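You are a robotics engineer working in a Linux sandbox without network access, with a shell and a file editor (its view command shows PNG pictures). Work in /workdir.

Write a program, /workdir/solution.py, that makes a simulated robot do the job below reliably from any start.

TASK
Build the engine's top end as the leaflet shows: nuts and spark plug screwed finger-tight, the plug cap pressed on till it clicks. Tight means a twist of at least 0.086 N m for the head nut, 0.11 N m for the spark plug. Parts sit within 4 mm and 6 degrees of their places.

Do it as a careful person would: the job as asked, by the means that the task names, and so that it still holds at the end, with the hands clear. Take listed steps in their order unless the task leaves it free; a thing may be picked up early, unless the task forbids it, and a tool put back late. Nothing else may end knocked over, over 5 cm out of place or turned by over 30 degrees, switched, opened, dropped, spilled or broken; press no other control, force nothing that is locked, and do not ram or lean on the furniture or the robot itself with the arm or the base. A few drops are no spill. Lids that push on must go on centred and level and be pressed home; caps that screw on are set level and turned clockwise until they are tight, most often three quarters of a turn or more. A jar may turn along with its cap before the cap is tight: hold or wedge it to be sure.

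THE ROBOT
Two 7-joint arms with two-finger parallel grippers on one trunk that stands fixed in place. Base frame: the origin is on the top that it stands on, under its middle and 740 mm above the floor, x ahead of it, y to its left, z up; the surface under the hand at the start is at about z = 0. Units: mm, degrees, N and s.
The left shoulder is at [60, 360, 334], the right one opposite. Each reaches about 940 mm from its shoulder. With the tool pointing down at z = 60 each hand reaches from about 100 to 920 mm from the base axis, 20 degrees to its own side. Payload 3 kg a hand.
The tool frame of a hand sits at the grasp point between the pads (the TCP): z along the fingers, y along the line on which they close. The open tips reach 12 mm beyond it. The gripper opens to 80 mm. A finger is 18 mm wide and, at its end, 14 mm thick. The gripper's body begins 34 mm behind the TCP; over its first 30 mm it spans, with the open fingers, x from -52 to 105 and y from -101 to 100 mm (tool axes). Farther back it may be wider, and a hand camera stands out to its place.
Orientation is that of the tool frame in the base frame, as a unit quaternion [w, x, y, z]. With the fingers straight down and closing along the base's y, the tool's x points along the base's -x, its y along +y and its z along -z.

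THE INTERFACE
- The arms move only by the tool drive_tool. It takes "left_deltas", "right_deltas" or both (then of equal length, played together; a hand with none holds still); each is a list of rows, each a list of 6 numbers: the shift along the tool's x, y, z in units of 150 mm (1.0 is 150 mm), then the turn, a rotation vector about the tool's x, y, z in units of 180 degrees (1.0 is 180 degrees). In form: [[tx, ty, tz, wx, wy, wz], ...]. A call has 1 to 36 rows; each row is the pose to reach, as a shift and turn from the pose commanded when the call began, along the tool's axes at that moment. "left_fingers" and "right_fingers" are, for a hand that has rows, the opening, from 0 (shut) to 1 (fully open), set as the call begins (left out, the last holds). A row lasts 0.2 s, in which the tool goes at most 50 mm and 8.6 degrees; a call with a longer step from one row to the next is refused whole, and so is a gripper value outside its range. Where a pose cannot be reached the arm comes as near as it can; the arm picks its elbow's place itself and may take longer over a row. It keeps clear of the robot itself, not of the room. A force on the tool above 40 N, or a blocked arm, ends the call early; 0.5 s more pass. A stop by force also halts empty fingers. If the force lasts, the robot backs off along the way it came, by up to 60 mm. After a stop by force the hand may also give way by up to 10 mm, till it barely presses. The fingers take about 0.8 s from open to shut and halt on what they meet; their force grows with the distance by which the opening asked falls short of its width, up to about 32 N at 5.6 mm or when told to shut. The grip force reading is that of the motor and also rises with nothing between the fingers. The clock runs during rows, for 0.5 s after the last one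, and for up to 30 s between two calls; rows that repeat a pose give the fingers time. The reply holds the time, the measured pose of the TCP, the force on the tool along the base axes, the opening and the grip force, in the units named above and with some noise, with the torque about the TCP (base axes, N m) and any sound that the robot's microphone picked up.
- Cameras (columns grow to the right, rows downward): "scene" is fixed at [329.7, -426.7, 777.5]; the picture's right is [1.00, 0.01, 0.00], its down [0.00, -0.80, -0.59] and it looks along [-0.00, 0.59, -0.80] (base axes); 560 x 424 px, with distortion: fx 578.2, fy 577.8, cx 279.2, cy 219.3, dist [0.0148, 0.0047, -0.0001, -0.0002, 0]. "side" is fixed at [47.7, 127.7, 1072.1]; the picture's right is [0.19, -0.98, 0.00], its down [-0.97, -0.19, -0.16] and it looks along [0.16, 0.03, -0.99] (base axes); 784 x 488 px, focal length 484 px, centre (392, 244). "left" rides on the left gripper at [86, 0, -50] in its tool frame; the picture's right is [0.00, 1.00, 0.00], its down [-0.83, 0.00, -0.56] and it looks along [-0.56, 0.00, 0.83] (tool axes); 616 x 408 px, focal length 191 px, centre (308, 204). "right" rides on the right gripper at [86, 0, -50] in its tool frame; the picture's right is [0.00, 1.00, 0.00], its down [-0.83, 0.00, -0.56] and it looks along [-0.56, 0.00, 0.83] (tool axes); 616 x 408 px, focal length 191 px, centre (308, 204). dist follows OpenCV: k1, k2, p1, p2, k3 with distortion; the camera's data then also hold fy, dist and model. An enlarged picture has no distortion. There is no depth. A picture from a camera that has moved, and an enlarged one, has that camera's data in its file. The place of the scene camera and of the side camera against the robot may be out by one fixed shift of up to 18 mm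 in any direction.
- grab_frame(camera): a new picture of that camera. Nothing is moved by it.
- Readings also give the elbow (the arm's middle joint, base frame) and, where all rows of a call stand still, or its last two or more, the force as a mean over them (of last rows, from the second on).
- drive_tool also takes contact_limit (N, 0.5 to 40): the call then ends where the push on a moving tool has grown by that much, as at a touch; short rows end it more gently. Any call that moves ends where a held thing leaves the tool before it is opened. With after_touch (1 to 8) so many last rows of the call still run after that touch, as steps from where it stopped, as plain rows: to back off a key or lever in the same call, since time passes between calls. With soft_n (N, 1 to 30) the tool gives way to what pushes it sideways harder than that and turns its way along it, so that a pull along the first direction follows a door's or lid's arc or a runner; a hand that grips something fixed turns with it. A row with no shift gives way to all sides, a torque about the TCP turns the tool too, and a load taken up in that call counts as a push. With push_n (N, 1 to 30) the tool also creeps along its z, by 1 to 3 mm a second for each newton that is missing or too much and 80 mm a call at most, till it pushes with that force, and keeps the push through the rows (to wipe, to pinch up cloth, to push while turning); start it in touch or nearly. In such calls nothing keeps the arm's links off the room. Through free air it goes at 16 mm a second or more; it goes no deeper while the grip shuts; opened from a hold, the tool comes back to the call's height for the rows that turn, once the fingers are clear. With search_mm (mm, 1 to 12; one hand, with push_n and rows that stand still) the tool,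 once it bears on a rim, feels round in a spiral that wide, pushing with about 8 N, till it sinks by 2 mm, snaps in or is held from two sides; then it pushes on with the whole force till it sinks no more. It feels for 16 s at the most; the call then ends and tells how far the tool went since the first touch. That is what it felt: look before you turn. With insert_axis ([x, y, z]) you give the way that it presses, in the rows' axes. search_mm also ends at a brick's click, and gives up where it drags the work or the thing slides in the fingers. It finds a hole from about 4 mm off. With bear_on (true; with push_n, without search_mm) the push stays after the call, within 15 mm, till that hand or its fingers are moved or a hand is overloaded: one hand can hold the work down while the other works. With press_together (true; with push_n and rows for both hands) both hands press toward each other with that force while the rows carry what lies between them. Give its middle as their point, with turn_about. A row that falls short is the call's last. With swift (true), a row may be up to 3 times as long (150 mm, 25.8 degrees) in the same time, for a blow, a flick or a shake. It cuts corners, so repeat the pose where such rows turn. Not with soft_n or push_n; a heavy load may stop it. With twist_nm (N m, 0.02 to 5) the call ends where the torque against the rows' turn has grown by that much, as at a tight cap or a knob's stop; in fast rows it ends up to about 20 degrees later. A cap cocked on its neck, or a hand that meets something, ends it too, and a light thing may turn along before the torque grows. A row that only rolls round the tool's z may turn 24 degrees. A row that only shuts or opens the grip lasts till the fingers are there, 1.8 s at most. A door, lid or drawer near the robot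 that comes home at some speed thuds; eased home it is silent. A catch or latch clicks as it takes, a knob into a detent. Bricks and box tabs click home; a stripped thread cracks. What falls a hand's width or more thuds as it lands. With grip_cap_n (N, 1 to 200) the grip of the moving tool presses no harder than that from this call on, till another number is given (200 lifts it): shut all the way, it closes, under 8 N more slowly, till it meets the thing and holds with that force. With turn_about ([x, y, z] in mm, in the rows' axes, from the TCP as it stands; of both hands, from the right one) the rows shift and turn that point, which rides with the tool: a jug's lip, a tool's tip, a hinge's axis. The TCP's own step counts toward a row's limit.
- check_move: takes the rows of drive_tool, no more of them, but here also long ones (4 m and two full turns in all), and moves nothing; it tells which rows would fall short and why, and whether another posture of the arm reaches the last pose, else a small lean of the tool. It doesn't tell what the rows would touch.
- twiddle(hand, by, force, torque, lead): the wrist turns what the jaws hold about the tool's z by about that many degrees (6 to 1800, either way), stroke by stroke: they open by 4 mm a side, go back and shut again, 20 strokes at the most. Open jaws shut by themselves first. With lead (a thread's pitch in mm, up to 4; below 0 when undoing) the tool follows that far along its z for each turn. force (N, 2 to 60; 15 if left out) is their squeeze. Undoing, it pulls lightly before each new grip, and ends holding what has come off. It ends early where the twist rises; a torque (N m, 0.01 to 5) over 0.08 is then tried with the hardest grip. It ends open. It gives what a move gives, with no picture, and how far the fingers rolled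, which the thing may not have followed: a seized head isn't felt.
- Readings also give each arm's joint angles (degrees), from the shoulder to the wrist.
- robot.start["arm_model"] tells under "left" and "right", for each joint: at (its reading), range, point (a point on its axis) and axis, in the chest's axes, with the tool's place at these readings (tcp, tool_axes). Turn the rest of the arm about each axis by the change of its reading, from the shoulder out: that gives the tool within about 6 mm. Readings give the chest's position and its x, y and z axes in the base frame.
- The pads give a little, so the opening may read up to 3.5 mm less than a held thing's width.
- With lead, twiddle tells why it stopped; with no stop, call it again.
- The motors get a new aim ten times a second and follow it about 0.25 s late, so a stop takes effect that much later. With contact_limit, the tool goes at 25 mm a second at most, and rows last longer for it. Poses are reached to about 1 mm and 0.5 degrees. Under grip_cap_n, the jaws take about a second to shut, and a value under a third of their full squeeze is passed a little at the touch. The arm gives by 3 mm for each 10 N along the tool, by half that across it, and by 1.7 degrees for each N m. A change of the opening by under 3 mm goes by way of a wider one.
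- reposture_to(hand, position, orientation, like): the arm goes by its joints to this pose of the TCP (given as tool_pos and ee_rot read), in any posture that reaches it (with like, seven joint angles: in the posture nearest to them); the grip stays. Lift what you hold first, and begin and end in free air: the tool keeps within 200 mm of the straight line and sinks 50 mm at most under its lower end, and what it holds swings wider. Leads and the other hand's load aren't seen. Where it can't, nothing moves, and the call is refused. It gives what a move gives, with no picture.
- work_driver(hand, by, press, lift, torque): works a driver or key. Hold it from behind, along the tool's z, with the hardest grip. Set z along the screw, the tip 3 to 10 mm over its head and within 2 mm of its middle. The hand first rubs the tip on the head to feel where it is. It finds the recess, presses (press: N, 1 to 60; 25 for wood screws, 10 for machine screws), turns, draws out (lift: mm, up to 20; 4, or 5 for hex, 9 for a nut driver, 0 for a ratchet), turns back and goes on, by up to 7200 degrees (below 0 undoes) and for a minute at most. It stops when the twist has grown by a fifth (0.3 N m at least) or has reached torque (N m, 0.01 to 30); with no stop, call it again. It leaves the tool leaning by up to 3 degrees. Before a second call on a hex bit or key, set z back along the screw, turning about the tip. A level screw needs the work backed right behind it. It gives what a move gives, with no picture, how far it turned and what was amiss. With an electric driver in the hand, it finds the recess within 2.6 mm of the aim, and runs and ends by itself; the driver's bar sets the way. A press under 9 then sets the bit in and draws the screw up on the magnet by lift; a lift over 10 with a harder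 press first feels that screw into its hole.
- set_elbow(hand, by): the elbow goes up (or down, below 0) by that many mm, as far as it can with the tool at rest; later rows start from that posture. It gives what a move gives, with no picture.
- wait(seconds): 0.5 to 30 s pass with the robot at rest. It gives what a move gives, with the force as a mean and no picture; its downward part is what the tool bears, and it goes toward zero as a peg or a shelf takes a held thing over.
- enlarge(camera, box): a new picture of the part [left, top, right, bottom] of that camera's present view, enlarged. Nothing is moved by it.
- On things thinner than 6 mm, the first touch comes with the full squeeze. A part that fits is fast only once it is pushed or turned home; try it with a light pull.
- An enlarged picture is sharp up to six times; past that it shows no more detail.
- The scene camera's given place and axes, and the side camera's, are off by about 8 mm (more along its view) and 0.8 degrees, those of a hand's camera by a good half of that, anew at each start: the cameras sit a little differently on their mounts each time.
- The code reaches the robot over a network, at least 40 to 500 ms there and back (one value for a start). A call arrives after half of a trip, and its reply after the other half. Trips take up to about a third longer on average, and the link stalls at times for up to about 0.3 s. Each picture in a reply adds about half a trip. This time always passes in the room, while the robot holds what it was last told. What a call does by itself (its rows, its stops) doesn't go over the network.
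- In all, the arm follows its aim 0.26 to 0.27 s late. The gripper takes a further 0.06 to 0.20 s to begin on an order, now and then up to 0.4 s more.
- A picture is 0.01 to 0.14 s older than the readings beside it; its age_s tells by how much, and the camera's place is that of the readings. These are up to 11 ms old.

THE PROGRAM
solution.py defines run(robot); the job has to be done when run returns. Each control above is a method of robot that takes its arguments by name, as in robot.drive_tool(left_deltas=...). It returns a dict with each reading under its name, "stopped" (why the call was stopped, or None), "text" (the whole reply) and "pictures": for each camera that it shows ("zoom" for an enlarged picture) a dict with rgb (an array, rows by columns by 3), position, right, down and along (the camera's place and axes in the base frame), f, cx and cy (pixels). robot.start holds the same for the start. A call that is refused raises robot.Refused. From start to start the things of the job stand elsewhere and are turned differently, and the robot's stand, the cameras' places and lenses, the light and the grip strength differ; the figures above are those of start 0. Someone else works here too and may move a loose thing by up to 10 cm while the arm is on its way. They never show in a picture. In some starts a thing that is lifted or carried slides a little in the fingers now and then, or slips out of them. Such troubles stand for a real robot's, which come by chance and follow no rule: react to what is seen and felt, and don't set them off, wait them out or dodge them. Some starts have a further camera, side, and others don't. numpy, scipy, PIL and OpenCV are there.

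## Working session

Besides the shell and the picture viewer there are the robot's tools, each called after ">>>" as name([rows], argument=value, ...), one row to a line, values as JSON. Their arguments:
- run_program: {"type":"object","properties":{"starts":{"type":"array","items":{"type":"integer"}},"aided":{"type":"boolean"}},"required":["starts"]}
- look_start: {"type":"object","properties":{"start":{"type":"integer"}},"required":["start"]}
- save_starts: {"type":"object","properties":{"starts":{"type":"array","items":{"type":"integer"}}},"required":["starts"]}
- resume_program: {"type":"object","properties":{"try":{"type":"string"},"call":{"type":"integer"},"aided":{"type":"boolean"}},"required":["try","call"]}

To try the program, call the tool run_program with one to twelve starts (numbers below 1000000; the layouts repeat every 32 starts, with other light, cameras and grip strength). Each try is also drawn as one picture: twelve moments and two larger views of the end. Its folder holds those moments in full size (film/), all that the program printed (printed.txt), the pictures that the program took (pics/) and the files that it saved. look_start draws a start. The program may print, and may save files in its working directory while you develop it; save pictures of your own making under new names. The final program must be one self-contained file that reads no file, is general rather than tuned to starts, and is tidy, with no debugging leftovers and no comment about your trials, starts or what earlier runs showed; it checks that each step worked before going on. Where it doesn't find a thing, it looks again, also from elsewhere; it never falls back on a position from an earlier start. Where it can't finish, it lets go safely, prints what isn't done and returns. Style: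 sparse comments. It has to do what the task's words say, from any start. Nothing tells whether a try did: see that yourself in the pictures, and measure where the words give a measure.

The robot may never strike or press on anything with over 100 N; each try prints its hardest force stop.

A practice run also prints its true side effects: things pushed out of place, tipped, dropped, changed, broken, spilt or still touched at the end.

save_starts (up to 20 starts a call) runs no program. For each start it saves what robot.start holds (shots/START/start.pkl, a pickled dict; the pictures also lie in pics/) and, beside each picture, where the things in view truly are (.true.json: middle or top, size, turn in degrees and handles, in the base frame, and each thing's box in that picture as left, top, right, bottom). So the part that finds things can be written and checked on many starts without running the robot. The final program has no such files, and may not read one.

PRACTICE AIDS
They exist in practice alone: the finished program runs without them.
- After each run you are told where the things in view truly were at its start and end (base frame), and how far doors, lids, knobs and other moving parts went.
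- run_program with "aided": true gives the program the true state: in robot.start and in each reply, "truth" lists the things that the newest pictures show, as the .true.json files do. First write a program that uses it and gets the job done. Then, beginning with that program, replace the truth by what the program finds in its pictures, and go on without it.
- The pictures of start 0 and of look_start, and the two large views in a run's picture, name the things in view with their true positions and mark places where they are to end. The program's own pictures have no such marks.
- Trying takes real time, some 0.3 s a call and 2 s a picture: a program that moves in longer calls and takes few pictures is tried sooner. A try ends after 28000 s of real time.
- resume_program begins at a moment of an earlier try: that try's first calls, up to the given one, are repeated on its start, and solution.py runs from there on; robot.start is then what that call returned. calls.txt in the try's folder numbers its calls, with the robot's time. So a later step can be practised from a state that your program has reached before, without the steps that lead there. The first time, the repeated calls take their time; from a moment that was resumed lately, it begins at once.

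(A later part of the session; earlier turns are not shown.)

```bash
cd /workdir; ls; wc -l src/*.py *.py; cat src/10_geom.py src/20_kin.py src/30_room.py
```

```text
build.py
collect.py
d2.py
dbg.py
dev.py
lib0.py
mont.py
p2.py
pics
probe.py
runs
shots
solution.py
src
start0
t.py
t2.py
t_kin.py
truth.py
v
    79 src/10_geom.py
    81 src/20_kin.py
    70 src/30_room.py
   177 src/40_arm.py
    82 src/50_shape.py
    86 src/55_parts.py
   130 src/60_view.py
   189 src/70_cell.py
    78 src/80_grip.py
     8 build.py
    43 collect.py
    45 d2.py
    57 dbg.py
    84 dev.py
    48 lib0.py
    18 mont.py
    18 p2.py
   111 probe.py
  1040 solution.py
    23 t.py
    16 t2.py
    15 t_kin.py
     7 truth.py
  2505 total
"""Builds the top end of a two-stroke engine in the order of its leaflet. Units: mm, degrees, N."""
import copy
import itertools

import cv2
import numpy as np
from scipy import ndimage
from scipy.optimize import least_squares
from scipy.spatial.transform import Rotation

X, Y, Z = np.eye(3)
DOWN = np.diag([-1.0, 1.0, -1.0])
norm = np.linalg.norm


class Failed(Exception):
    """A step did not work."""


def vec(*v):
    return np.array(v, float)


def unit(v):
    return v / np.maximum(norm(v, axis=-1, keepdims=True), 1e-9)


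def dot(a, b):
    return (a * b).sum(-1)


def turn(axis, degrees=1.0):
    return Rotation.from_rotvec(np.multiply.outer(degrees, axis), degrees=True).as_matrix()


def rotvec(R):
    return Rotation.from_matrix(R).as_rotvec(degrees=True)


def wrap(angle, period=360.0):
    return (angle + period / 2) % period - period / 2


class Pose:
    def __init__(self, p=(0, 0, 0), R=np.eye(3)):
        self.p, self.R = np.array(p, float), np.array(R, float)

    def __matmul__(self, other):
        return Pose(self.at(other.p), self.R @ other.R)

    def __add__(self, shift):
        return Pose(self.p + shift, self.R)

    def at(self, points):
        return np.asarray(points, float) @ self.R.T + self.p

    def local(self, points):
        return (np.asarray(points, float) - self.p) @ self.R

    @property
    def inv(self):
        return Pose(-self.p @ self.R, self.R.T)

    @property
    def yaw(self):
        return np.degrees(np.arctan2(self.R[1, 0] - self.R[0, 1], self.R[0, 0] + self.R[1, 1]))

    @property
    def tilt(self):
        return np.degrees(np.arccos(np.clip(self.R[2, 2], -1, 1)))

    def toward(self, other, share):
        return Pose(self.p + share * (other.p - self.p), self.R @ turn(rotvec(self.R.T @ other.R), share))


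def upright(p, yaw=0.0):
    return Pose(p, turn(Z, yaw))


class Chain:
    """Kinematics of one seven-joint arm, from the model that the robot gives."""

    def __init__(self, model, chest):
        self.zero, self.limits = np.array(model["at"]), np.array(model["range"])
        self.points, self.axes = chest.at(model["point"]), unit(np.array(model["axis"]) @ chest.R.T)
        self.home = chest @ Pose(model["tcp"], Rotation.from_matrix(np.array(model["tool_axes"]).T).as_matrix())
        shoulder, _, upper, elbow, wrist, _, flange = self.points
        a = self.axes
        fore = a[4] * np.sign(dot(a[4], elbow - wrist))
        tool, plate = self.home.R[:, 2], a[5] * np.sign(a[0, 2])
        balls = [(1, shoulder + k * a[1], 66) for k in (-62, 0, 62)]
        balls += [(2, shoulder + k * (upper - shoulder), 64) for k in (0.35, 0.55, 0.75)]
        balls += [(3, elbow + k * a[3], 62) for k in (-66, 0, 66)]
        balls += [(4, wrist + k * fore, 58) for k in (330, 280, 225)]
        balls += [(4, wrist + k * fore + s * plate, r)
                  for k, s, r in ((170, 50, 48), (115, 75, 40), (60, 82, 42), (0, 82, 50))]
        balls += [(5, wrist, 54), (5, flange - 107 * tool, 52), (5, flange - 140 * tool, 50), (5, flange - 60 * tool, 50)]
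        balls += [(6, flange - 20 * tool, 50)]
        self.link = np.array([b[0] for b in balls])
        self.centres = np.array([b[1] for b in balls])
        self.radii = np.array([b[2] for b in balls], float)

    def frames(self, q):
        q = np.atleast_2d(q)
        R, t, out = np.eye(3), np.zeros(3), []
        for k in range(7):
            step = turn(self.axes[k], q[:, k] - self.zero[k])
            t = t + (R @ (self.points[k] - step @ self.points[k])[..., None])[..., 0]
            R = R @ step
            out.append((R, t))
        return np.stack([R for R, _ in out], 1), np.stack([t for _, t in out], 1)

    def tool(self, q):
        R, t = self.frames(q)
        return [Pose(b, a) @ self.home for a, b in zip(R[:, 6], t[:, 6])]

    def balls(self, q):
        R, t = self.frames(q)
        return np.einsum("nkij,kj->nki", R[:, self.link], self.centres) + t[:, self.link]

    @staticmethod
    def _angle(axis, u, v):
        return np.degrees(np.arctan2(np.cross(u, v) @ axis, dot(u, v) - (u @ axis) * (v @ axis)))

    def _two_angles(self, a, b, u, v, side):
        """The turns about the square axes b, then a, that take u to v."""
        u, v = np.broadcast_arrays(unit(u), unit(v))
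        with np.errstate(invalid="ignore"):
            mid = np.outer(v @ a, a) + np.outer(u @ b, b)
            mid += np.outer(side * np.sqrt(1 - dot(mid, mid)), np.cross(a, b))
        return self._angle(a, mid, v), self._angle(b, u, mid)

    def postures(self, pose, rolls=None, margin=4.0):
        """All joint angles that reach a pose, for a range of angles of the last joint."""
        a, zero = self.axes, self.zero
        shoulder, elbow, wrist = self.points[[0, 3, 4]]
        if rolls is None:
            rolls = np.arange(self.limits[6, 0] + margin + 1, self.limits[6, 1] - margin, 4.0)
        q7, s5, s1 = [g.ravel() for g in np.meshgrid(rolls, (-1, 1), (-1, 1))]
        goal, back = pose @ self.home.inv, turn(a[6], zero[6] - q7)
        R = goal.R @ back
        t = goal.at(self.points[6] - back @ self.points[6])
        span = norm(R @ wrist + t - shoulder, axis=1)
        u, v = wrist - elbow, shoulder - elbow
        with np.errstate(invalid="ignore"):
            bend = np.degrees(np.arccos((u @ u + v @ v - span ** 2) / (2 * norm(u) * norm(v))))
        straight = self._angle(a[3], u, v)
        d4 = straight - np.sign(straight) * bend
        R4 = turn(a[3], np.nan_to_num(d4))
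        seen = np.einsum("nji,nj->ni", R, shoulder - t) - wrist
        d5, d6 = self._two_angles(a[4], a[5], seen, v @ R4 + elbow - wrist, s5)
        R3 = R @ (R4 @ turn(a[4], np.nan_to_num(d5)) @ turn(a[5], np.nan_to_num(d6))).transpose(0, 2, 1)
        d1, d2 = self._two_angles(a[0], a[1], a[2], R3 @ a[2], s1)
        rest = (turn(a[0], np.nan_to_num(d1)) @ turn(a[1], np.nan_to_num(d2))).transpose(0, 2, 1) @ R3
        d3 = self._angle(a[2], a[3], rest @ a[3])
        middle = self.limits.mean(1)
        q = middle + wrap(np.c_[d1, d2, d3, d4, d5, d6, q7 - zero[6]] + zero - middle)
        return q[(q > self.limits[:, 0] + margin).all(1) & (q < self.limits[:, 1] - margin).all(1)]


class Solid:
    """A box with rounded upright edges, given by its bounds in a frame."""

    def __init__(self, xs, ys, zs, corner=0.0, frame=Pose()):
        self.bounds, self.corner, self.frame = np.sort(np.array([xs, ys, zs], float)), corner, frame
        self.pose = frame @ Pose(self.bounds.mean(1))
        self.half = np.ptp(self.bounds, axis=1) / 2

    def within(self, frame):
        return Solid(*self.bounds, self.corner, frame @ self.frame)

    def distance(self, points):
        q = abs(self.pose.local(points)) - self.half
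        a, b = q[..., 0] + self.corner, q[..., 1] + self.corner
        side = np.hypot(np.maximum(a, 0), np.maximum(b, 0)) + np.minimum(np.maximum(a, b), 0) - self.corner
        return np.hypot(np.maximum(side, 0), np.maximum(q[..., 2], 0)) + np.minimum(np.maximum(side, q[..., 2]), 0)

    def skin(self, step):
        grid = np.stack(np.meshgrid(*[np.linspace(-h, h, int(np.ceil(2 * h / step)) + 1) for h in self.half]), -1)
        grid = grid[(abs(grid) > self.half - 1e-6).any(-1)]
        core = np.clip(grid[:, :2], self.corner - self.half[:2], self.half[:2] - self.corner)
        out = grid[:, :2] - core
        grid[:, :2] = core + unit(out) * np.minimum(norm(out, axis=1, keepdims=True), self.corner)
        return self.pose.at(grid)


def post(radius, z0, z1, x=0.0, y=0.0):
    return Solid((x - radius, x + radius), (y - radius, y + radius), (z0, z1), radius)


def gap(solids, points, radii=0.0, most=60.0):
    """The least distance from each set of balls (the last axis but one) to any solid."""
    best = np.full(points.shape[:-2], most)
    if points.size == 0:
        return best
    flat = points.reshape(-1, 3)
    low, high = flat.min(0), flat.max(0)
    for s in solids:
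        if s.distance((low + high) / 2) - norm(high - low) / 2 - np.max(radii) < most:
            best = np.minimum(best, (s.distance(points) - radii).min(-1))
    return best


HAND = [Solid((-22, 22), (-102, 102), (-65, -34)), Solid((-32, 32), (-102, 102), (-100, -65)),
        Solid((-53, -25), (-17, 17), (-82, -40)), Solid((74, 107), (-16, 16), (-78, -38)),
        Solid((25, 80), (-8, 8), (-98, -58)), Solid((-30, 30), (-98, 98), (-150, -100))]
HAND_SKIN = np.vstack([s.skin(step) for s, step in zip(HAND, (8, 13, 7, 7, 9, 16))])
HAND_HULL = np.vstack([s.skin(34) for s in HAND])
LENS = Pose((86.3, 0, -50), turn(Y, -34.2) @ turn(Z, 90))


def fingers(opening):
    w = opening / 2
    return [Solid((-x, x), (s * (w + a), s * (w + b)), zs) for s in (-1, 1)
            for x, a, b, zs in ((9, 0, 14, (-6, 12)), (10, 8, 22, (-16, -6)), (10.5, 14, 27, (-34, -16)))]


def finger_skin(opening, step=4.7):
    return np.vstack([s.skin(step) for s in fingers(opening)])


TRUNK = [post(50, 0, 70), Solid((-110, 55), (-32, 32), (60, 130)),
         post(27, 0, 1200).within(Pose((0, 0, 110), turn(Y, -11.5)))]


def arm_base(shoulder):
    x, y, z = shoulder
    return [post(64, 0, z - 50, x, y), post(96, 0, 158, x, y), Solid((x - 135, x + 35), (y - 96, y + 96), (0, 45), 20)]
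```

```bash
cd /workdir; cat src/40_arm.py src/50_shape.py src/55_parts.py
```

```text
WEIGHT = vec(1, 1, 1, 0.8, 0.5, 0.5, 0.25)


class Arm:
    """One arm with its hand and camera: plans round the room's solids and moves."""

    def __init__(self, cell, side):
        self.cell, self.side = cell, side
        start = cell.state
        self.chain = Chain(start["arm_model"][side], Pose(start["chest position"], np.array(start["chest axes"]).T))
        self.shoulder = self.chain.points[0]
        self.base = arm_base(self.shoulder)
        self.load = np.zeros((0, 3))
        self.mount = Pose()
        self.other = None
        self.aim = self.pose

    def read(self, name):
        return np.array(self.cell.state[f"{self.side}_{name}"], float)

    @property
    def q(self):
        return self.read("joint angles")

    @property
    def pose(self):
        return Pose(self.read("tool_pos"), Rotation.from_quat(np.roll(self.read("ee_rot"), -1)).as_matrix())

    @property
    def opening(self):
        return float(self.read("grip_width"))

    @property
    def force(self):
        return self.read("wrist_force")

    def solids(self):
        balls = [post(0.9 * r, -0.9 * r, 0.9 * r).within(Pose(c))
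                 for c, r in zip(self.chain.balls(self.q)[0], self.chain.radii)]
        return self.base + balls + [s.within(self.pose) for s in HAND + fingers(self.opening)]

    def link_gap(self, Q, with_other=True):
        """Room round the links, and between the hand and its own arm, for each posture."""
        c = self.chain
        R, t = c.frames(Q)
        balls = np.einsum("nkij,kj->nki", R[:, c.link], c.centres) + t[:, c.link]
        hand = np.einsum("nij,kj->nki", R[:, 6], c.home.at(HAND_HULL[::2])) + t[:, 6, None]
        moving, outer, inner, fore = c.link > 1, c.link > 4, c.link < 3, c.link == 4
        room = self.cell.solids() + (self.other.solids() if with_other else self.other.base)
        best = np.minimum(gap(room, balls[:, moving], c.radii[moving]), gap(self.base, balls[:, c.link > 3], c.radii[c.link > 3]))
        apart = norm(balls[:, outer, None] - balls[:, None, inner], axis=-1) - c.radii[outer, None] - c.radii[inner]
        best = np.minimum(best, apart.min((1, 2)) + 12)
        for links, slack in ((inner, 0), (fore, 22)):
            apart = norm(hand[:, :, None] - balls[:, None, links], axis=-1) - c.radii[links]
            best = np.minimum(best, apart.min((1, 2)) + slack)
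        return best

    def hand_gap(self, poses, points, skip=(), with_other=True):
        room = self.cell.solids(skip) + self.base + (self.other.solids() if with_other else self.other.base)
        return gap(room, np.array([p.at(points) for p in poses]))

    def cost(self, Q, near):
        limits = self.chain.limits
        edge = np.minimum(Q - limits[:, 0], limits[:, 1] - Q)
        return (0.3 * norm((Q - near) * WEIGHT, axis=1) + 0.5 * abs(Q[:, 2]) + 0.2 * abs(Q[:, 4])
                + 2 * np.maximum(25 - edge, 0).sum(1))

    def follow(self, q, poses):
        """The postures that a straight move through the poses leads to, or None."""
        path = [q]
        for a, b in zip(poses, poses[1:]):
            spin = rotvec(a.R.T @ b.R)
            n = int(max(norm(a.p - b.p) / 30, norm(spin) / 10)) + 1
            for k in range(1, n + 1):
                Q = self.chain.postures(a.toward(b, k / n), path[-1][6] + np.arange(-20, 21.0), margin=3)
                step = norm(Q - path[-1], axis=1)
                if not len(Q) or step.min() > 32:
                    return None
                path.append(Q[step.argmin()])

    def posture(self, poses, with_other=True, need=8.0):
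        """The best posture at the first pose from which the arm can go straight through the others, and its cost."""
        Q = self.chain.postures(poses[-1])
        Q = Q[(abs(Q[:, 0]) < 150) & (abs(Q[:, 2]) < 100)]
        if not len(Q):
            return None
        room = self.link_gap(Q, with_other)
        cost = self.cost(Q, self.q) + (60 - room) + 5 * np.maximum(20 - room, 0)
        for k in [k for k in np.argsort(cost) if room[k] >= need][:12:2]:
            path = self.follow(Q[k], poses[::-1])
            if path is not None and self.link_gap(path, with_other).min() >= need:
                return path[-1], cost[k]
        return None

    def route(self, goal):
        """Postures to pass on the way to a goal posture."""
        shell = np.vstack([HAND_HULL, finger_skin(self.opening, 30), self.load])

        def room(Q):
            return np.minimum(self.link_gap(Q), self.hand_gap(self.chain.tool(Q), shell) - 8)

        start = self.q
        need = min(14.0, room(np.array([start, goal])).min() - 2)

        def free(a, b):
            share = np.linspace(0, 1, int(abs((b - a) * WEIGHT).max() / 2.5) + 2)[:, None]
            ends = np.minimum(share, 1 - share)[:, 0] * norm((b - a) * WEIGHT)
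            return (room(a + share * (b - a)) >= np.minimum(need + ends / 2, 14)).all()

        if free(start, goal):
            return [goal]
        rng = np.random.default_rng(len(self.cell.solids()))
        trees = [[[start]], [[goal]]]
        for k in range(500):
            mine, theirs = trees[k % 2], trees[1 - k % 2]
            root = mine[rng.integers(len(mine))]
            q = root[-1] + rng.uniform(0, 0.6) * (theirs[0][0] - root[-1]) + rng.normal(0, 12 + k / 25, 7)
            q = np.clip(q, self.chain.limits[:, 0] + 8, self.chain.limits[:, 1] - 8)
            if room(q[None])[0] < 14 or not free(root[-1], q):
                continue
            mine.append(root + [q])
            for branch in sorted(theirs, key=lambda b: norm((b[-1] - q) * WEIGHT))[:2]:
                if free(q, branch[-1]):
                    path = mine[-1] + branch[::-1]
                    return (path[::-1] if k % 2 else path)[1:]
        raise Failed(f"no free way for the {self.side} arm")

    def travel(self, goal):
        for stop in self.route(goal):
            start = self.q
            n = int(abs((stop - start) * WEIGHT).max() / 35) + 1
            for q in np.linspace(start, stop, n + 1)[1:]:
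                pose = self.chain.tool(q)[0]
                reply = self.cell.call("reposture_to", hand=self.side, position=pose.p.tolist(), like=q.tolist(),
                                       orientation=np.roll(Rotation.from_matrix(pose.R).as_quat(), 1).tolist())
                self.aim = self.pose if reply["stopped"] else pose
                if reply["stopped"]:
                    raise Failed(f"the {self.side} arm was stopped: {reply['stopped']}")

    def drive(self, rows, opening=None, **options):
        """Plays rows (mm, degrees) and keeps track of the pose that the robot then aims at."""
        rows = np.array(rows, float)
        options[f"{self.side}_deltas"] = (rows / vec(150, 150, 150, 180, 180, 180)).tolist()
        if opening is not None:
            options[f"{self.side}_fingers"] = float(np.clip(opening / 80, 0, 1))
        reply = self.cell.call("drive_tool", **options)
        start, self.aim = self.aim, self.aim @ Pose(rows[-1, :3], turn(rows[-1, 3:]))
        if "row's line" in (reply["stopped"] or "") and not rows[-1, 3:].any():
            way = unit(self.aim.p - start.p)
            self.aim = start + way * (way @ (self.pose.p - start.p))
        elif reply["stopped"] or "out of reach" in reply["text"] or "push_n" in options:
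            self.aim = self.pose
        return reply

    def move(self, goal, step=25.0, hold=0, **options):
        """Goes straight to a pose, by so many mm a row."""
        whole = np.r_[self.aim.local(goal.p), rotvec(self.aim.R.T @ goal.R).round(3)]
        n = min(int(max(norm(whole[:3]) / step, norm(whole[3:]) / 7)) + 1, 36 - hold)
        return self.drive([whole * min(k / n, 1) for k in range(1, n + hold + 1)], **options)

    def shift(self, by, step=25.0, **options):
        return self.move(self.aim + by, step, **options)

    def settle(self, goal, within=0.35):
        """Goes to a pose and trims away what the joints' friction leaves of the level distance."""
        self.move(goal, 10)
        for _ in range(5):
            miss = (goal.p - self.pose.p) * vec(1, 1, 0)
            if norm(miss) < within:
                break
            self.shift(0.7 * miss)

    def grip(self, opening, **options):
        return self.drive(np.zeros((1, 6)), opening, **options)


def ring(radius, z, x=0.0, y=0.0, sides=0):
    n = sides or int(np.clip(radius * 3, 16, 40))
    a = np.arange(n) * 2 * np.pi / n
    r = radius / np.cos(np.pi / n) ** (1.0 if sides else 0.7)
    return np.c_[x + r * np.cos(a), y + r * np.sin(a), np.full(n, z)]


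def square(half_x, half_y, z, corner=0.0, x=0.0, y=0.0):
    a = np.radians(np.linspace(0, 90, 6) if corner else [45])
    return np.vstack([np.c_[x + sx * (half_x - corner) + corner * np.cos(a + k * np.pi / 2),
                            y + sy * (half_y - corner) + corner * np.sin(a + k * np.pi / 2), np.full(len(a), z)]
                      for k, (sx, sy) in enumerate(((1, 1), (-1, 1), (-1, -1), (1, -1)))])


class Body:
    """A convex body between a lower and an upper outline; `show` weighs its top rim, sides and bottom rim."""

    def __init__(self, low, high, show=(1, 1, 1), frame=Pose()):
        if np.isscalar(high):
            high = np.c_[low[:, :2], np.full(len(low), high)]
        self.low, self.high, self.show = frame.at(low), frame.at(high), show
        self.up = frame.R[:, 2]
        self.sides = unit(np.cross(np.roll(self.low, -1, 0) - self.low, self.high - self.low))
        self.normals = np.vstack([self.sides, self.up, -self.up])
        self.offsets = dot(self.normals, np.vstack([self.low, self.high[0], self.low[0]]))

    def edges(self):
        up, before = np.tile(self.up, (len(self.low), 1)), np.roll(self.sides, 1, 0)
        return [(self.high, np.roll(self.high, -1, 0), self.sides, up, self.show[0]),
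                (self.low, self.high, self.sides, before, self.show[1]),
                (self.low, np.roll(self.low, -1, 0), self.sides, -up, self.show[2])]

    def hides(self, points, eye):
        depth = points @ self.normals.T - self.offsets + 0.25
        rate = (eye - points) @ self.normals.T
        t = -depth / np.where(abs(rate) < 1e-9, 1e-9, rate)
        return np.where(rate < 0, t, 0).max(1) < np.where(rate >= 0, t, 1).min(1)


def block(solid):
    return Body(square(*solid.half[:2], -solid.half[2], 0.98 * solid.corner), solid.half[2], frame=solid.pose)


class Shape:
    """The edges of a thing: those of its bodies, and marks (outline, weight, facing) on their faces."""

    def __init__(self, bodies, marks=(), step=1.0):
        self.bodies = bodies
        edges = [e for b in bodies for e in b.edges()]
        edges += [(m, np.roll(m, -1, 0), *[np.tile(facing, (len(m), 1))] * 2, w) for m, w, facing in marks]
        rows = []
        for starts, ends, lefts, rights, weight in edges:
            for a, b, n, m in zip(starts, ends, lefts, rights) if weight else ():
                count = int(np.ceil(norm(b - a) / step))
                sharp = not 0.9 < n @ m < 1 - 1e-9
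                rows += [np.r_[a + (b - a) * (k + 0.5) / count, unit(b - a), n, m, sharp, weight * norm(b - a) / count]
                         for k in range(count)]
        rows = np.array(rows)
        self.points, self.tangents, self.lefts, self.rights = np.split(rows[:, :12], 4, 1)
        self.sharp, self.weights = rows[:, 12] > 0, rows[:, 13]

    def seen_from(self, eye):
        """The points, tangents and weights of the edges that show from a place in the thing's frame."""
        left, right = dot(eye - self.points, self.lefts) > 0, dot(eye - self.points, self.rights) > 0
        k = np.flatnonzero(np.where(self.sharp, left | right, left != right))
        for body in self.bodies:
            k = k[~body.hides(self.points[k], eye)]
        return self.points[k], self.tangents[k], self.weights[k]


def rod(radius, z0, z1, show=(1, 1, 1), x=0.0, y=0.0, sides=0, frame=Pose()):
    return Body(ring(radius, z0, x, y, sides), z1, show, frame)


def cone(r0, z0, r1, z1, show=(1, 1, 1)):
    return Body(ring(r0, z0), ring(r0, z1) * vec(r1 / r0, r1 / r0, 1), show)


def hole(radius, z, x=0.0, y=0.0, weight=1.0):
    return ring(radius, z, x, y), weight, Z


STUDS = [(-23.0, 23.0), (23.0, -23.0), (-23.0, -23.0), (23.0, 23.0)]
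DECK, STUD_TOP, POCKET_TOP, POCKET_Y = 100.0, 201.0, 78.0, -85.0
SIDEWAYS = Pose((0, 0, 0), turn(Y, 90))

ENGINE = Shape(
    [Body(square(59.8, 90, 0, 0, y=-24.9), 5.8, (1, 0, 0.5)),
     Body(square(27, 33, 6, 5, y=-79), POCKET_TOP, (1, 0.3, 0.3)),
     Body(square(34, 34, 86, 6), DECK, (1, 0, 0)),
     rod(45, -34, 34, (0, 0, 0), frame=Pose((0, 0, 50)) @ SIDEWAYS),
     rod(7.5, -64, 64, (0, 0, 0), frame=Pose((0, 0, 50)) @ SIDEWAYS),
     rod(19.8, DECK, 134, (0, 1, 0))] + [rod(3.4, DECK, STUD_TOP, (2, 1, 0), x, y) for x, y in STUDS],
    [(square(10.5, 15.5, POCKET_TOP, y=POCKET_Y), 2, Z)] + [hole(5.3, DECK, x, y) for x, y in STUDS[::2]], 2.0)
REED = Shape([Body(square(15, 3, 0), square(15, 9.6, 20), (0, 0.5, 0.5)), Body(square(15, 9.6, 20), 25, (0, 0.5, 0)),
              Body(square(23, 18, 25, 7), 30, (1, 0.5, 1)), rod(12.5, 30, 49.5, (1, 1, 0.3))], [hole(8, 50)])
DOWEL = Shape([rod(5, 0, 16)], [hole(4, 16)], 0.6)
GASKET = Shape([Body(square(31.5, 31.5, 0, 5), 2, (1, 0, 0.5))],
               [hole(21.3, 2)] + [hole(5.3, 2, x, y) for x, y in STUDS], 1.5)
BARREL = Shape([Body(square(49, 33, 14, 10), 66, (1, 0.2, 0)), Body(square(33, 33, 0, 5), 14, (0, 0, 0)),
                rod(14, 33, 57, (1, 0.7, 0), frame=Pose((0, 0, 28), turn(X, 90)))],
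               [(square(30.5, 30.5, 66, 5), 1, Z), hole(20, 66)] + [hole(5.2, 66, x, y, 1.5) for x, y in STUDS], 1.5)
HEAD = Shape([Body(square(47, 31.5, 0, 11), 5, (0.3, 0, 0.5)), Body(square(46, 31, 5, 8), 23.5, (0, 0, 0))],
             [hole(11, 24), hole(7.3, 24)] + [hole(r, 24, x, y) for x, y in STUDS for r in (4.3, 7)], 1.0)
NUT = Shape([rod(7.3, 0.5, 1.4, (0.5, 0, 1)), rod(6.3, 1.2, 18, (1.5, 0.6, 0), sides=6)], [hole(4.2, 18, weight=1.5)], 0.7)
PLUG = Shape([rod(6.8, 0, 12, (0, 1, 0.7)), rod(9.2, 12, 22, (0, 1, 0.7)), rod(10.4, 22, 31.5, (1, 0.7, 0.7), sides=6),
              rod(7.8, 31.5, 33.5, (0.5, 0, 0)), rod(5.9, 33.5, 46, (0, 1, 0.5)), rod(5.4, 46, 60, (0, 1, 0)),
              cone(5.4, 60, 3.6, 64, (0, 1, 0)), rod(3, 64, 72.5, (2, 1, 1))])
CAP = Shape([rod(10.4, 0, 9, (0.5, 1, 1)), cone(10.4, 9, 9.2, 12, (0, 1, 0)), rod(9.2, 12, 43.5, (0.5, 1, 0)),
             cone(9.2, 43.5, 6.0, 49, (1, 1, 0))], [hole(3.5, 49, weight=1.5)])


class Hold:
    """Where a part may be gripped: about a point, at some turns of the hand, across a width."""

    def __init__(self, point, width, yaws=range(0, 360, 10), penalty=0.0):
        self.point, self.width, self.yaws, self.penalty = point, width, yaws, penalty


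class Kind:
    """A kind of part; it looks the same after a turn of `period`, or after any turn where that is 0."""

    def __init__(self, name, shape, solids, period, holds):
        self.name, self.shape, self.solids, self.period, self.holds = name, shape, solids, period, holds
        self.top = max(s.bounds[2, 1] for s in solids)
        self.skin = np.vstack([s.skin(16) for s in solids])
        self.middle = vec(0, 0, self.top / 2)
        self.size = 2 * norm(self.skin - self.middle, axis=1).max()


def gasket(name):
    return Kind(name, GASKET, [Solid((-31.5, 31.5), (-31.5, 31.5), (0, 1.5), 5)], 90,
                [Hold(turn(Z, a) @ (x, 0, z), 63, (a, a + 180), penalty) for a in (0, 90)
                 for x, z, penalty in ((0, 9, 0), (0, 11, 10), (2, 11, 10), (-2, 11, 10), (28, 9, 60), (-28, 9, 60))])


KINDS = {k.name: k for k in (
    Kind("reed valve", REED, [Solid((-23, 23), (-18, 18), (0, 30), 7), post(12.5, 30, 50)], 180, [Hold((0, 0, 47), 25)]),
    Kind("dowel", DOWEL, [post(5, 0, 16)], 0, [Hold((0, 0, 16), 10), Hold((0, 0, 22), 10, penalty=50)]),
    gasket("base gasket"),
    Kind("barrel", BARREL, [Solid((-49, 49), (-33, 33), (0, 66), 10), Solid((-14, 14), (-57, -33), (14, 42))], 360,
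         [Hold((x, 0, 68), 66, (0, 180), 4 * abs(x)) for x in (0, 12, -12, 24, -24)]
         + [Hold((x, 0, 70), 29, (90, 270), 150) for x in (34.5, -34.5)]),
    gasket("head gasket"),
    Kind("head", HEAD, [Solid((-49, 49), (-33, 33), (0, 24), 10)], 180,
         [Hold((x, 0, z), 66, (0, 180), 2.5 * abs(x) + 5 * (z - 17)) for x in (0, 16, -16, 32, -32) for z in (17, 27)]),
    Kind("nut", NUT, [post(7.5, 0, 18)], 60,
         [Hold((0, 0, z), 13, range(a, a + 360, 60), 3 * abs(a) + 8 * (z - 17)) for a in (0, 10, -10, 20, -20) for z in (17, 23)]),
    Kind("spark plug", PLUG, [post(12, 0, 33), post(6, 33, 73)], 60, [Hold((0, 0, 49), 12), Hold((0, 0, 62), 12, penalty=60)]),
    Kind("plug cap", CAP, [post(10.5, 0, 49)], 0, [Hold((0, 0, 40), 19), Hold((0, 0, 48), 19, penalty=40)]))}
CASE = [Solid((-60, 60), (-115, 65), (0, 6)), Solid((-27, 27), (-112, -40), (0, POCKET_TOP), 5),
        Solid((-34, 34), (-34, 34), (0, DECK), 5), post(20, DECK, 136)]
CASE += [post(r, -h, h).within(Pose((0, 0, 50)) @ SIDEWAYS) for r, h in ((45, 37), (18, 45), (8, 65))]
CASE += [post(3.5, DECK, STUD_TOP, x, y) for x, y in STUDS] + [post(7, 0, 12, x, y) for x in (-49, 49) for y in (-104, 54)]


class Thing:
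    def __init__(self, kind, pose):
        self.kind, self.pose = kind, pose

    @property
    def middle(self):
        return self.pose.at(self.kind.middle)

    def solids(self):
        return [s.within(self.pose) for s in self.kind.solids]
```

```bash
cd /workdir; cat src/60_view.py src/70_cell.py
```

```text
def sample(image, uv):
    flat = uv.reshape(-1, 2).astype(np.float32)
    rows = np.pad(flat, ((0, -len(flat) % 4096 + 4096), (0, 0))).reshape(-1, 4096, 2)
    return cv2.remap(image, rows, None, cv2.INTER_LINEAR).reshape(-1, image.shape[2])[:len(flat)].reshape(*uv.shape[:-1], -1)


def edge_field(image):
    """Thin ridges on a picture's edges, near 1 whatever their contrast, as cosine and sine of twice their normal."""
    smooth = cv2.GaussianBlur(np.sqrt(image.astype(np.float32) + 4), (0, 0), 0.8)
    gx, gy = cv2.Scharr(smooth, -1, 1, 0) / 32, cv2.Scharr(smooth, -1, 0, 1) / 32
    xx, yy, xy = (gx * gx).sum(2), (gy * gy).sum(2), (gx * gy).sum(2)
    floor = 0.012 + 4 * np.percentile((xx + yy)[::3, ::3], 30)
    return np.dstack([xx - yy, 2 * xy]) / (cv2.dilate(xx + yy, np.ones((3, 3))) + np.float32(floor))[..., None]


class View:
    """A picture, the pose of its camera, and the bodies that stand in its way."""

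    def __init__(self, picture, mount=Pose(), screens=()):
        axes = np.array([picture["right"], picture["down"], picture["along"]]).T
        self.given = Pose(picture["position"], Rotation.from_matrix(axes).as_matrix())
        self.pose = self.given @ mount
        self.rgb, self.f = picture["rgb"], picture["f"]
        self.centre = vec(picture["cx"], picture["cy"]) - 0.5
        self.screens = list(screens)
        self.fields = {}

    def pixels(self, seen):
        return self.centre + self.f * seen[..., :2] / np.maximum(seen[..., 2:], 1e-3)

    def project(self, points):
        return self.pixels(self.pose.local(points))

    def scale(self, point):
        return self.f / max(self.pose.local(point)[2], 20)

    def shows(self, points, border=2):
        uv = self.project(points)
        ok = (uv > border).all(1) & (uv < vec(*self.rgb.shape[1::-1]) - 1 - border).all(1)
        for body in self.screens:
            ok[ok] = ~body.hides(points[ok], self.pose.p)
        return ok

    def field(self, blur=0.0):
        level = round(2 * np.log2(blur)) if blur > 0.7 else None
        if level not in self.fields:
            if level is None:
                self.fields[level] = edge_field(self.rgb)
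            else:
                sigma = 2 ** (level / 2)
                self.fields[level] = cv2.GaussianBlur(self.field(), (0, 0), sigma) * np.float32(np.hypot(1, sigma / 0.9) ** 0.8)
        return self.fields[level]

    def edges(self, shape, pose):
        points, tangents, weights = shape.seen_from(pose.local(self.pose.p))
        keep = self.shows(pose.at(points))
        return points[keep], tangents[keep], weights[keep]

    def trace(self, points, tangents):
        """Where edge points (camera frame) show, their normals there, and how much they are foreshortened."""
        uv = self.pixels(points)
        along = (self.pixels(points + 0.1 * tangents) - uv) * points[..., 2:] / (0.1 * self.f)
        length = np.maximum(norm(along, axis=-1), 1e-6)
        return uv, along[..., ::-1] * vec(1, -1) / length[..., None], length

    def response(self, uv, normals, blur=0.0):
        nx, ny = normals[..., 0], normals[..., 1]
        return dot(sample(self.field(blur), uv), np.stack([nx * nx - ny * ny, 2 * nx * ny], -1))


def match(shape, views, poses, blur):
    """How well the shape's edges show, 0 to 1, at each of some poses that lie near the first."""
    R, p = np.array([x.R for x in poses]), np.array([x.p for x in poses])
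    total, count = np.zeros(len(poses)), 1e-6
    for view in views:
        points, tangents, weights = view.edges(shape, poses[0])
        if len(points) < 8:
            continue
        thin = slice(None, None, len(points) * len(poses) // 250000 + 1)
        rot = (view.pose.R.T @ R).transpose(0, 2, 1)
        uv, normals, length = view.trace(points[thin] @ rot + view.pose.local(p)[:, None], tangents[thin] @ rot)
        w = weights[thin] * length * thin.step
        total += (w * np.minimum(view.response(uv, normals, blur * view.scale(poses[0].p)), 1)).sum(1)
        count += w.sum(1)
    return total / count


def adjust(shape, views, place, spread, widths, start=None):
    """Moves the parameters of place(x, view), the shape's pose as that view takes it, till the edges fit.

    `spread` is how far each parameter is expected to be from zero; `widths` (mm) narrow down the search for edges.
    """
    spread = np.array(spread, float)
    x = np.zeros(len(spread)) if start is None else np.array(start, float)
    for width in widths:
        rates, profiles, weights = [], [], []
        offsets = np.linspace(-4 * width, 4 * width, 33)
        for view in views:
            pose = place(x, view)
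            points, tangents, w = view.edges(shape, pose)
            if len(points) < 8:
                continue
            seen = view.pose.inv @ pose
            uv, normals, length = view.trace(seen.at(points), tangents @ seen.R.T)
            scale = view.f / seen.at(points)[:, 2]
            moved = [view.project(place(x + 0.01 * e, view).at(points)) - uv for e in np.eye(len(x))]
            rates.append(100 * dot(np.array(moved), normals).T / scale[:, None])
            line = uv[:, None] + normals[:, None] * np.multiply.outer(scale, offsets)[..., None]
            profiles.append(np.maximum(view.response(line, normals[:, None], width * scale.mean() / 5), 0) ** 2)
            weights.append(w * length)
        if not rates:
            break
        J, profile, w = np.vstack(rates), np.vstack(profiles), np.concatenate(weights)
        step = np.zeros(len(x))
        for _ in range(15):
            pull = profile * np.exp(-0.5 * ((offsets - (J @ step)[:, None]) / width) ** 2)
            mass = pull.sum(1)
            trust = w * mass / (mass + 0.4 / width) / (6 * width ** 2)
            target = pull @ offsets / (mass + 1e-9)
            step = np.linalg.solve((J.T * trust) @ J + np.diag(spread ** -2), J.T @ (trust * target) - x / spread ** 2)
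        x = x + step
    return x


def nudged(pose, x, pivot=None):
    """A pose shifted by x[:3] and turned by x[3:] about a point, both in the axes that it is given in."""
    pivot, R = pose.p if pivot is None else pivot, turn(x[3:6])
    return Pose(pivot + R @ (pose.p - pivot) + x[:3], R @ pose.R)


SAFE_Z = 300.0
PICTURE = vec(616, 408)
FOCAL = 190.7


def hand_pose(p, yaw=0.0, lean=0.0):
    """The tool pointing down, with its camera on the side away from `yaw`; `lean` turns the camera to look down."""
    return Pose(p, turn(Z, yaw) @ turn(Y, lean) @ DOWN)


def view_pose(target, azimuth, elevation, distance, lean):
    """The tool's pose that puts its camera at this bearing from a target."""
    eye = target + distance * (turn(Z, azimuth) @ turn(Y, -elevation) @ X)
    R = hand_pose((0, 0, 0), azimuth + 180, lean).R
    return Pose(eye - R @ LENS.p, R)


class Cell:
    """The robot, and what it knows of the bench."""

    def __init__(self, robot):
        self.robot, self.state = robot, dict(robot.start)
        self.arms = [Arm(self, side) for side in ("left", "right")]
        self.arms[0].other, self.arms[1].other = self.arms[::-1]
        self.fixed = {"trunk": TRUNK, "bench": [Solid((-3000, 3000), (-3000, 3000), (-100, 0))]}
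        self.things = []
        self.engine = None

    def call(self, control, **arguments):
        try:
            reply = getattr(self.robot, control)(**arguments)
        except self.robot.Refused as refusal:
            raise Failed(f"{control} was refused: {refusal}") from None
        self.state.update(reply)
        return reply

    def solids(self, skip=()):
        return ([s for name, group in self.fixed.items() if name not in skip for s in group]
                + [s for thing in self.things if thing not in skip for s in thing.solids()])

    def look(self, arm, target=None, size=None):
        """A picture from a hand's camera; with a target, enlarged to show `size` mm round it."""
        if target is None:
            picture = self.call("grab_frame", camera=arm.side)["pictures"][arm.side]
        else:
            seen = (arm.pose @ LENS @ arm.mount).local(target)
            half = PICTURE / 2 / np.clip(PICTURE[1] * seen[2] ** 2 / (FOCAL * size * norm(seen)), 1.01, 6)
            middle = np.clip(PICTURE / 2 + FOCAL * seen[:2] / seen[2], half, PICTURE - half)
            picture = self.call("enlarge", camera=arm.side, box=np.r_[middle - half, middle + half].tolist())["pictures"]["zoom"]
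        hands = [s.within(a.pose) for a in self.arms for s in HAND[:2] + fingers(a.opening)]
        return View(picture, arm.mount, [block(s) for s in hands])

    def screened(self, view, skip=()):
        """The same view, with the other known things near its line of sight as screens."""
        other = copy.copy(view)
        other.screens = view.screens + [block(s) for s in self.solids(("bench", "walls", *skip))]
        return other

    def in_sight(self, eye, points, extra=(), skip=()):
        bodies = [block(s) for s in self.solids(("bench", "walls", *skip)) + list(extra)]
        return 1 - np.any([b.hides(points, eye) for b in bodies], 0).mean()

    def make_way(self, arm, postures):
        """Takes the other arm to rest if it stands near any of these postures."""
        other = arm.other
        mine = np.vstack([arm.chain.balls(postures).reshape(-1, 3)] + [p.at(HAND_HULL[::4]) for p in arm.chain.tool(postures)])
        radii = np.r_[np.tile(arm.chain.radii, len(postures)), np.zeros(len(postures) * len(HAND_HULL[::4]))]

        def room(q):
            theirs = np.vstack([other.chain.balls(q)[0], other.chain.tool(q)[0].at(HAND_HULL[::4])])
            sizes = np.r_[other.chain.radii, np.full(len(HAND_HULL[::4]), 25)]
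            return (norm(mine[:, None] - theirs, axis=-1) - radii[:, None] - sizes).min()

        if room(other.q) > 30:
            return
        rests = np.array([(a, b, 0, c, 0, 180 - c - b, a) for a in (0, -20, 20, -45, -80) for b, c in ((-50, 145), (-45, 100), (-50, 50))])
        rests = rests[other.link_gap(rests) > 20]
        rests = rests[other.hand_gap(other.chain.tool(rests), HAND_HULL) > 30]
        if len(rests):
            self.rise(other)
            other.travel(max(rests, key=lambda q: min(room(q), 90) - 0.1 * norm(q - other.q)))

    def rise(self, arm):
        """Lifts the hand straight up, as far toward a safe height as it is free to go."""
        shell = np.vstack([HAND_HULL, arm.load])
        now = arm.pose
        for height in np.arange(SAFE_Z - now.p[2], 10, -45):
            poses = [now + Z * h for h in np.arange(height, 0, -20)]
            path = arm.follow(arm.q, [now, poses[0]])
            if path is not None and arm.link_gap(path[1:]).min() > 8 and arm.hand_gap(poses, shell).min() > 4:
                arm.move(poses[0], 40)
                return

    def plan(self, arm, poses, load=np.zeros((0, 3))):
        """How to come to the first pose from above, so as to go on straight through the others: (cost, posture) or None."""
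        shell = np.vstack([HAND_HULL, load])
        first = poses[0]
        for height in [*np.arange(SAFE_Z - first.p[2], 10, -45), 0]:
            above = [first + Z * h for h in np.arange(height, 0, -20)]
            if above and arm.hand_gap(above, shell, with_other=False).min() < 6:
                continue
            found = arm.posture(above[:1] + poses, with_other=False)
            if found:
                return found[1] + 0.1 * (SAFE_Z - first.p[2] - height), found[0]
            if arm.posture(poses, with_other=False) is None:
                return None
        return None

    def go(self, arm, poses):
        """Brings the hand to the first of some poses that it is then to pass."""
        path = arm.follow(arm.q, [arm.pose] + poses) if norm(arm.pose.p - poses[0].p) < 130 else None
        if path is not None and norm(rotvec(arm.pose.R.T @ poses[0].R)) < 100:
            between = [arm.pose.toward(poses[0], k) for k in np.linspace(0.1, 0.9, 9)]
            shell = np.vstack([HAND_SKIN, finger_skin(arm.opening, 10), arm.load])
            if arm.link_gap(path, False).min() > 14 and arm.hand_gap(between, shell, with_other=False).min() > 6:
                self.make_way(arm, path[::2])
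                return arm.move(poses[0])
        plan = self.plan(arm, poses, arm.load)
        if plan is None:
            raise Failed(f"the {arm.side} arm does not reach {poses[0].p.round()}")
        path = arm.follow(plan[1], arm.chain.tool(plan[1]) + poses)
        self.rise(arm)
        self.make_way(arm, np.vstack([np.linspace(arm.q, plan[1], 6), plan[1] if path is None else path[::2]]))
        arm.travel(plan[1])
        return arm.move(poses[0], 35)

    def go_look(self, arm, target, bearings, skip=()):
        """Goes to the best of some (azimuth, elevation, distance, cost) from which a target is in sight."""
        choices = []
        shell = np.vstack([HAND_HULL, finger_skin(arm.opening, 30)])
        around = target + 9 * np.vstack([np.eye(3), -np.eye(3)[:2]])
        for azimuth, elevation, distance, cost in bearings:
            for lean in (0, 15, 30):
                pose = view_pose(target, azimuth, elevation, distance, lean)
                off = elevation - 55.8 - lean
                if abs(off + 3) > 33 or arm.hand_gap([pose], shell, with_other=False)[0] < 25:
                    continue
                found = arm.posture([pose], with_other=False, need=20)
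                if found:
                    choices.append((found[1] + cost + 0.7 * abs(off), len(choices), pose))
        for _, _, pose in sorted(choices):
            if self.in_sight((pose @ LENS).p, around, arm.base + arm.other.base, skip) > 0.7:
                return self.go(arm, [pose])
        raise Failed(f"the {arm.side} camera has no view of {target.round()}")

    def register(self, view, shape, pose, reach):
        """The shift across the line of sight that lays a shape on its picture, and how well it then fits."""
        across = view.pose.R[:, :2]
        x = np.zeros(2)
        if reach > 2:
            grid = sorted(itertools.product(np.arange(-reach, reach + 1, 1.5), repeat=2), key=norm)
            x = np.array(grid[match(shape, [view], [pose + across @ g for g in grid], 1.2).argmax()])
        x = adjust(shape, [view], lambda x, _: pose + across @ x, (20, 20), (1.0, 0.5, 0.25)[reach < 1:], x)
        return across @ x, match(shape, [view], [pose + across @ x], 0.3)[0]

    def calibrate(self, arm):
        """Finds how the camera truly sits on its hand, from views of the engine."""
        views, target = [], self.engine.at((0, -25, 100))
        near = np.degrees(np.arctan2(*(arm.shoulder - target)[1::-1]))
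        for azimuth, elevation in ((near - 75, 55), (near - 30, 88), (near, 50), (near + 75, 55), (near + 140, 70)):
            try:
                self.go_look(arm, target, [(azimuth + d, elevation + e, r, 2 * abs(d) + 2 * abs(e) + abs(r - 280) / 2)
                                           for d in (0, -20, 20, -40, 40) for e in (0, -15) for r in (280, 360)], ("engine",))
            except Failed:
                continue
            views.append(self.look(arm, target, 230))
        return views

    def solve_mount(self, arm, views):
        engine = self.engine

        def place(x, view):
            return view.pose @ (view.given @ nudged(Pose(), x[:6])).inv @ nudged(engine, np.r_[x[6:9], 0, 0, x[9]])

        spread = vec(6, 6, 8, 0.7, 0.7, 0.7, 10, 10, 0.7, 2)
        corners = square(25, 55, 0, y=-30)
        corners = np.vstack([corners, corners * 0.5 + 200 * Z])
        seen = [view.project((engine + self.register(view, ENGINE, engine, 21)[0]).at(corners)) for view in views]

        def misses(x):
            return np.concatenate([x / spread] + [(v.project(place(x, v).at(corners)) - uv).ravel() / 8 for v, uv in zip(views, seen)])

        x = least_squares(misses, np.zeros(10), loss="soft_l1").x
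        x = adjust(ENGINE, views, place, spread, (2.5, 1.5, 0.8, 0.4, 0.25, 0.25), x)
        arm.mount = nudged(Pose(), x[:6])
        arm.engine = nudged(engine, np.r_[x[6:9], 0, 0, x[9]])
        return [match(ENGINE, [v], [place(x, v)], 0.3)[0] for v in views]
```

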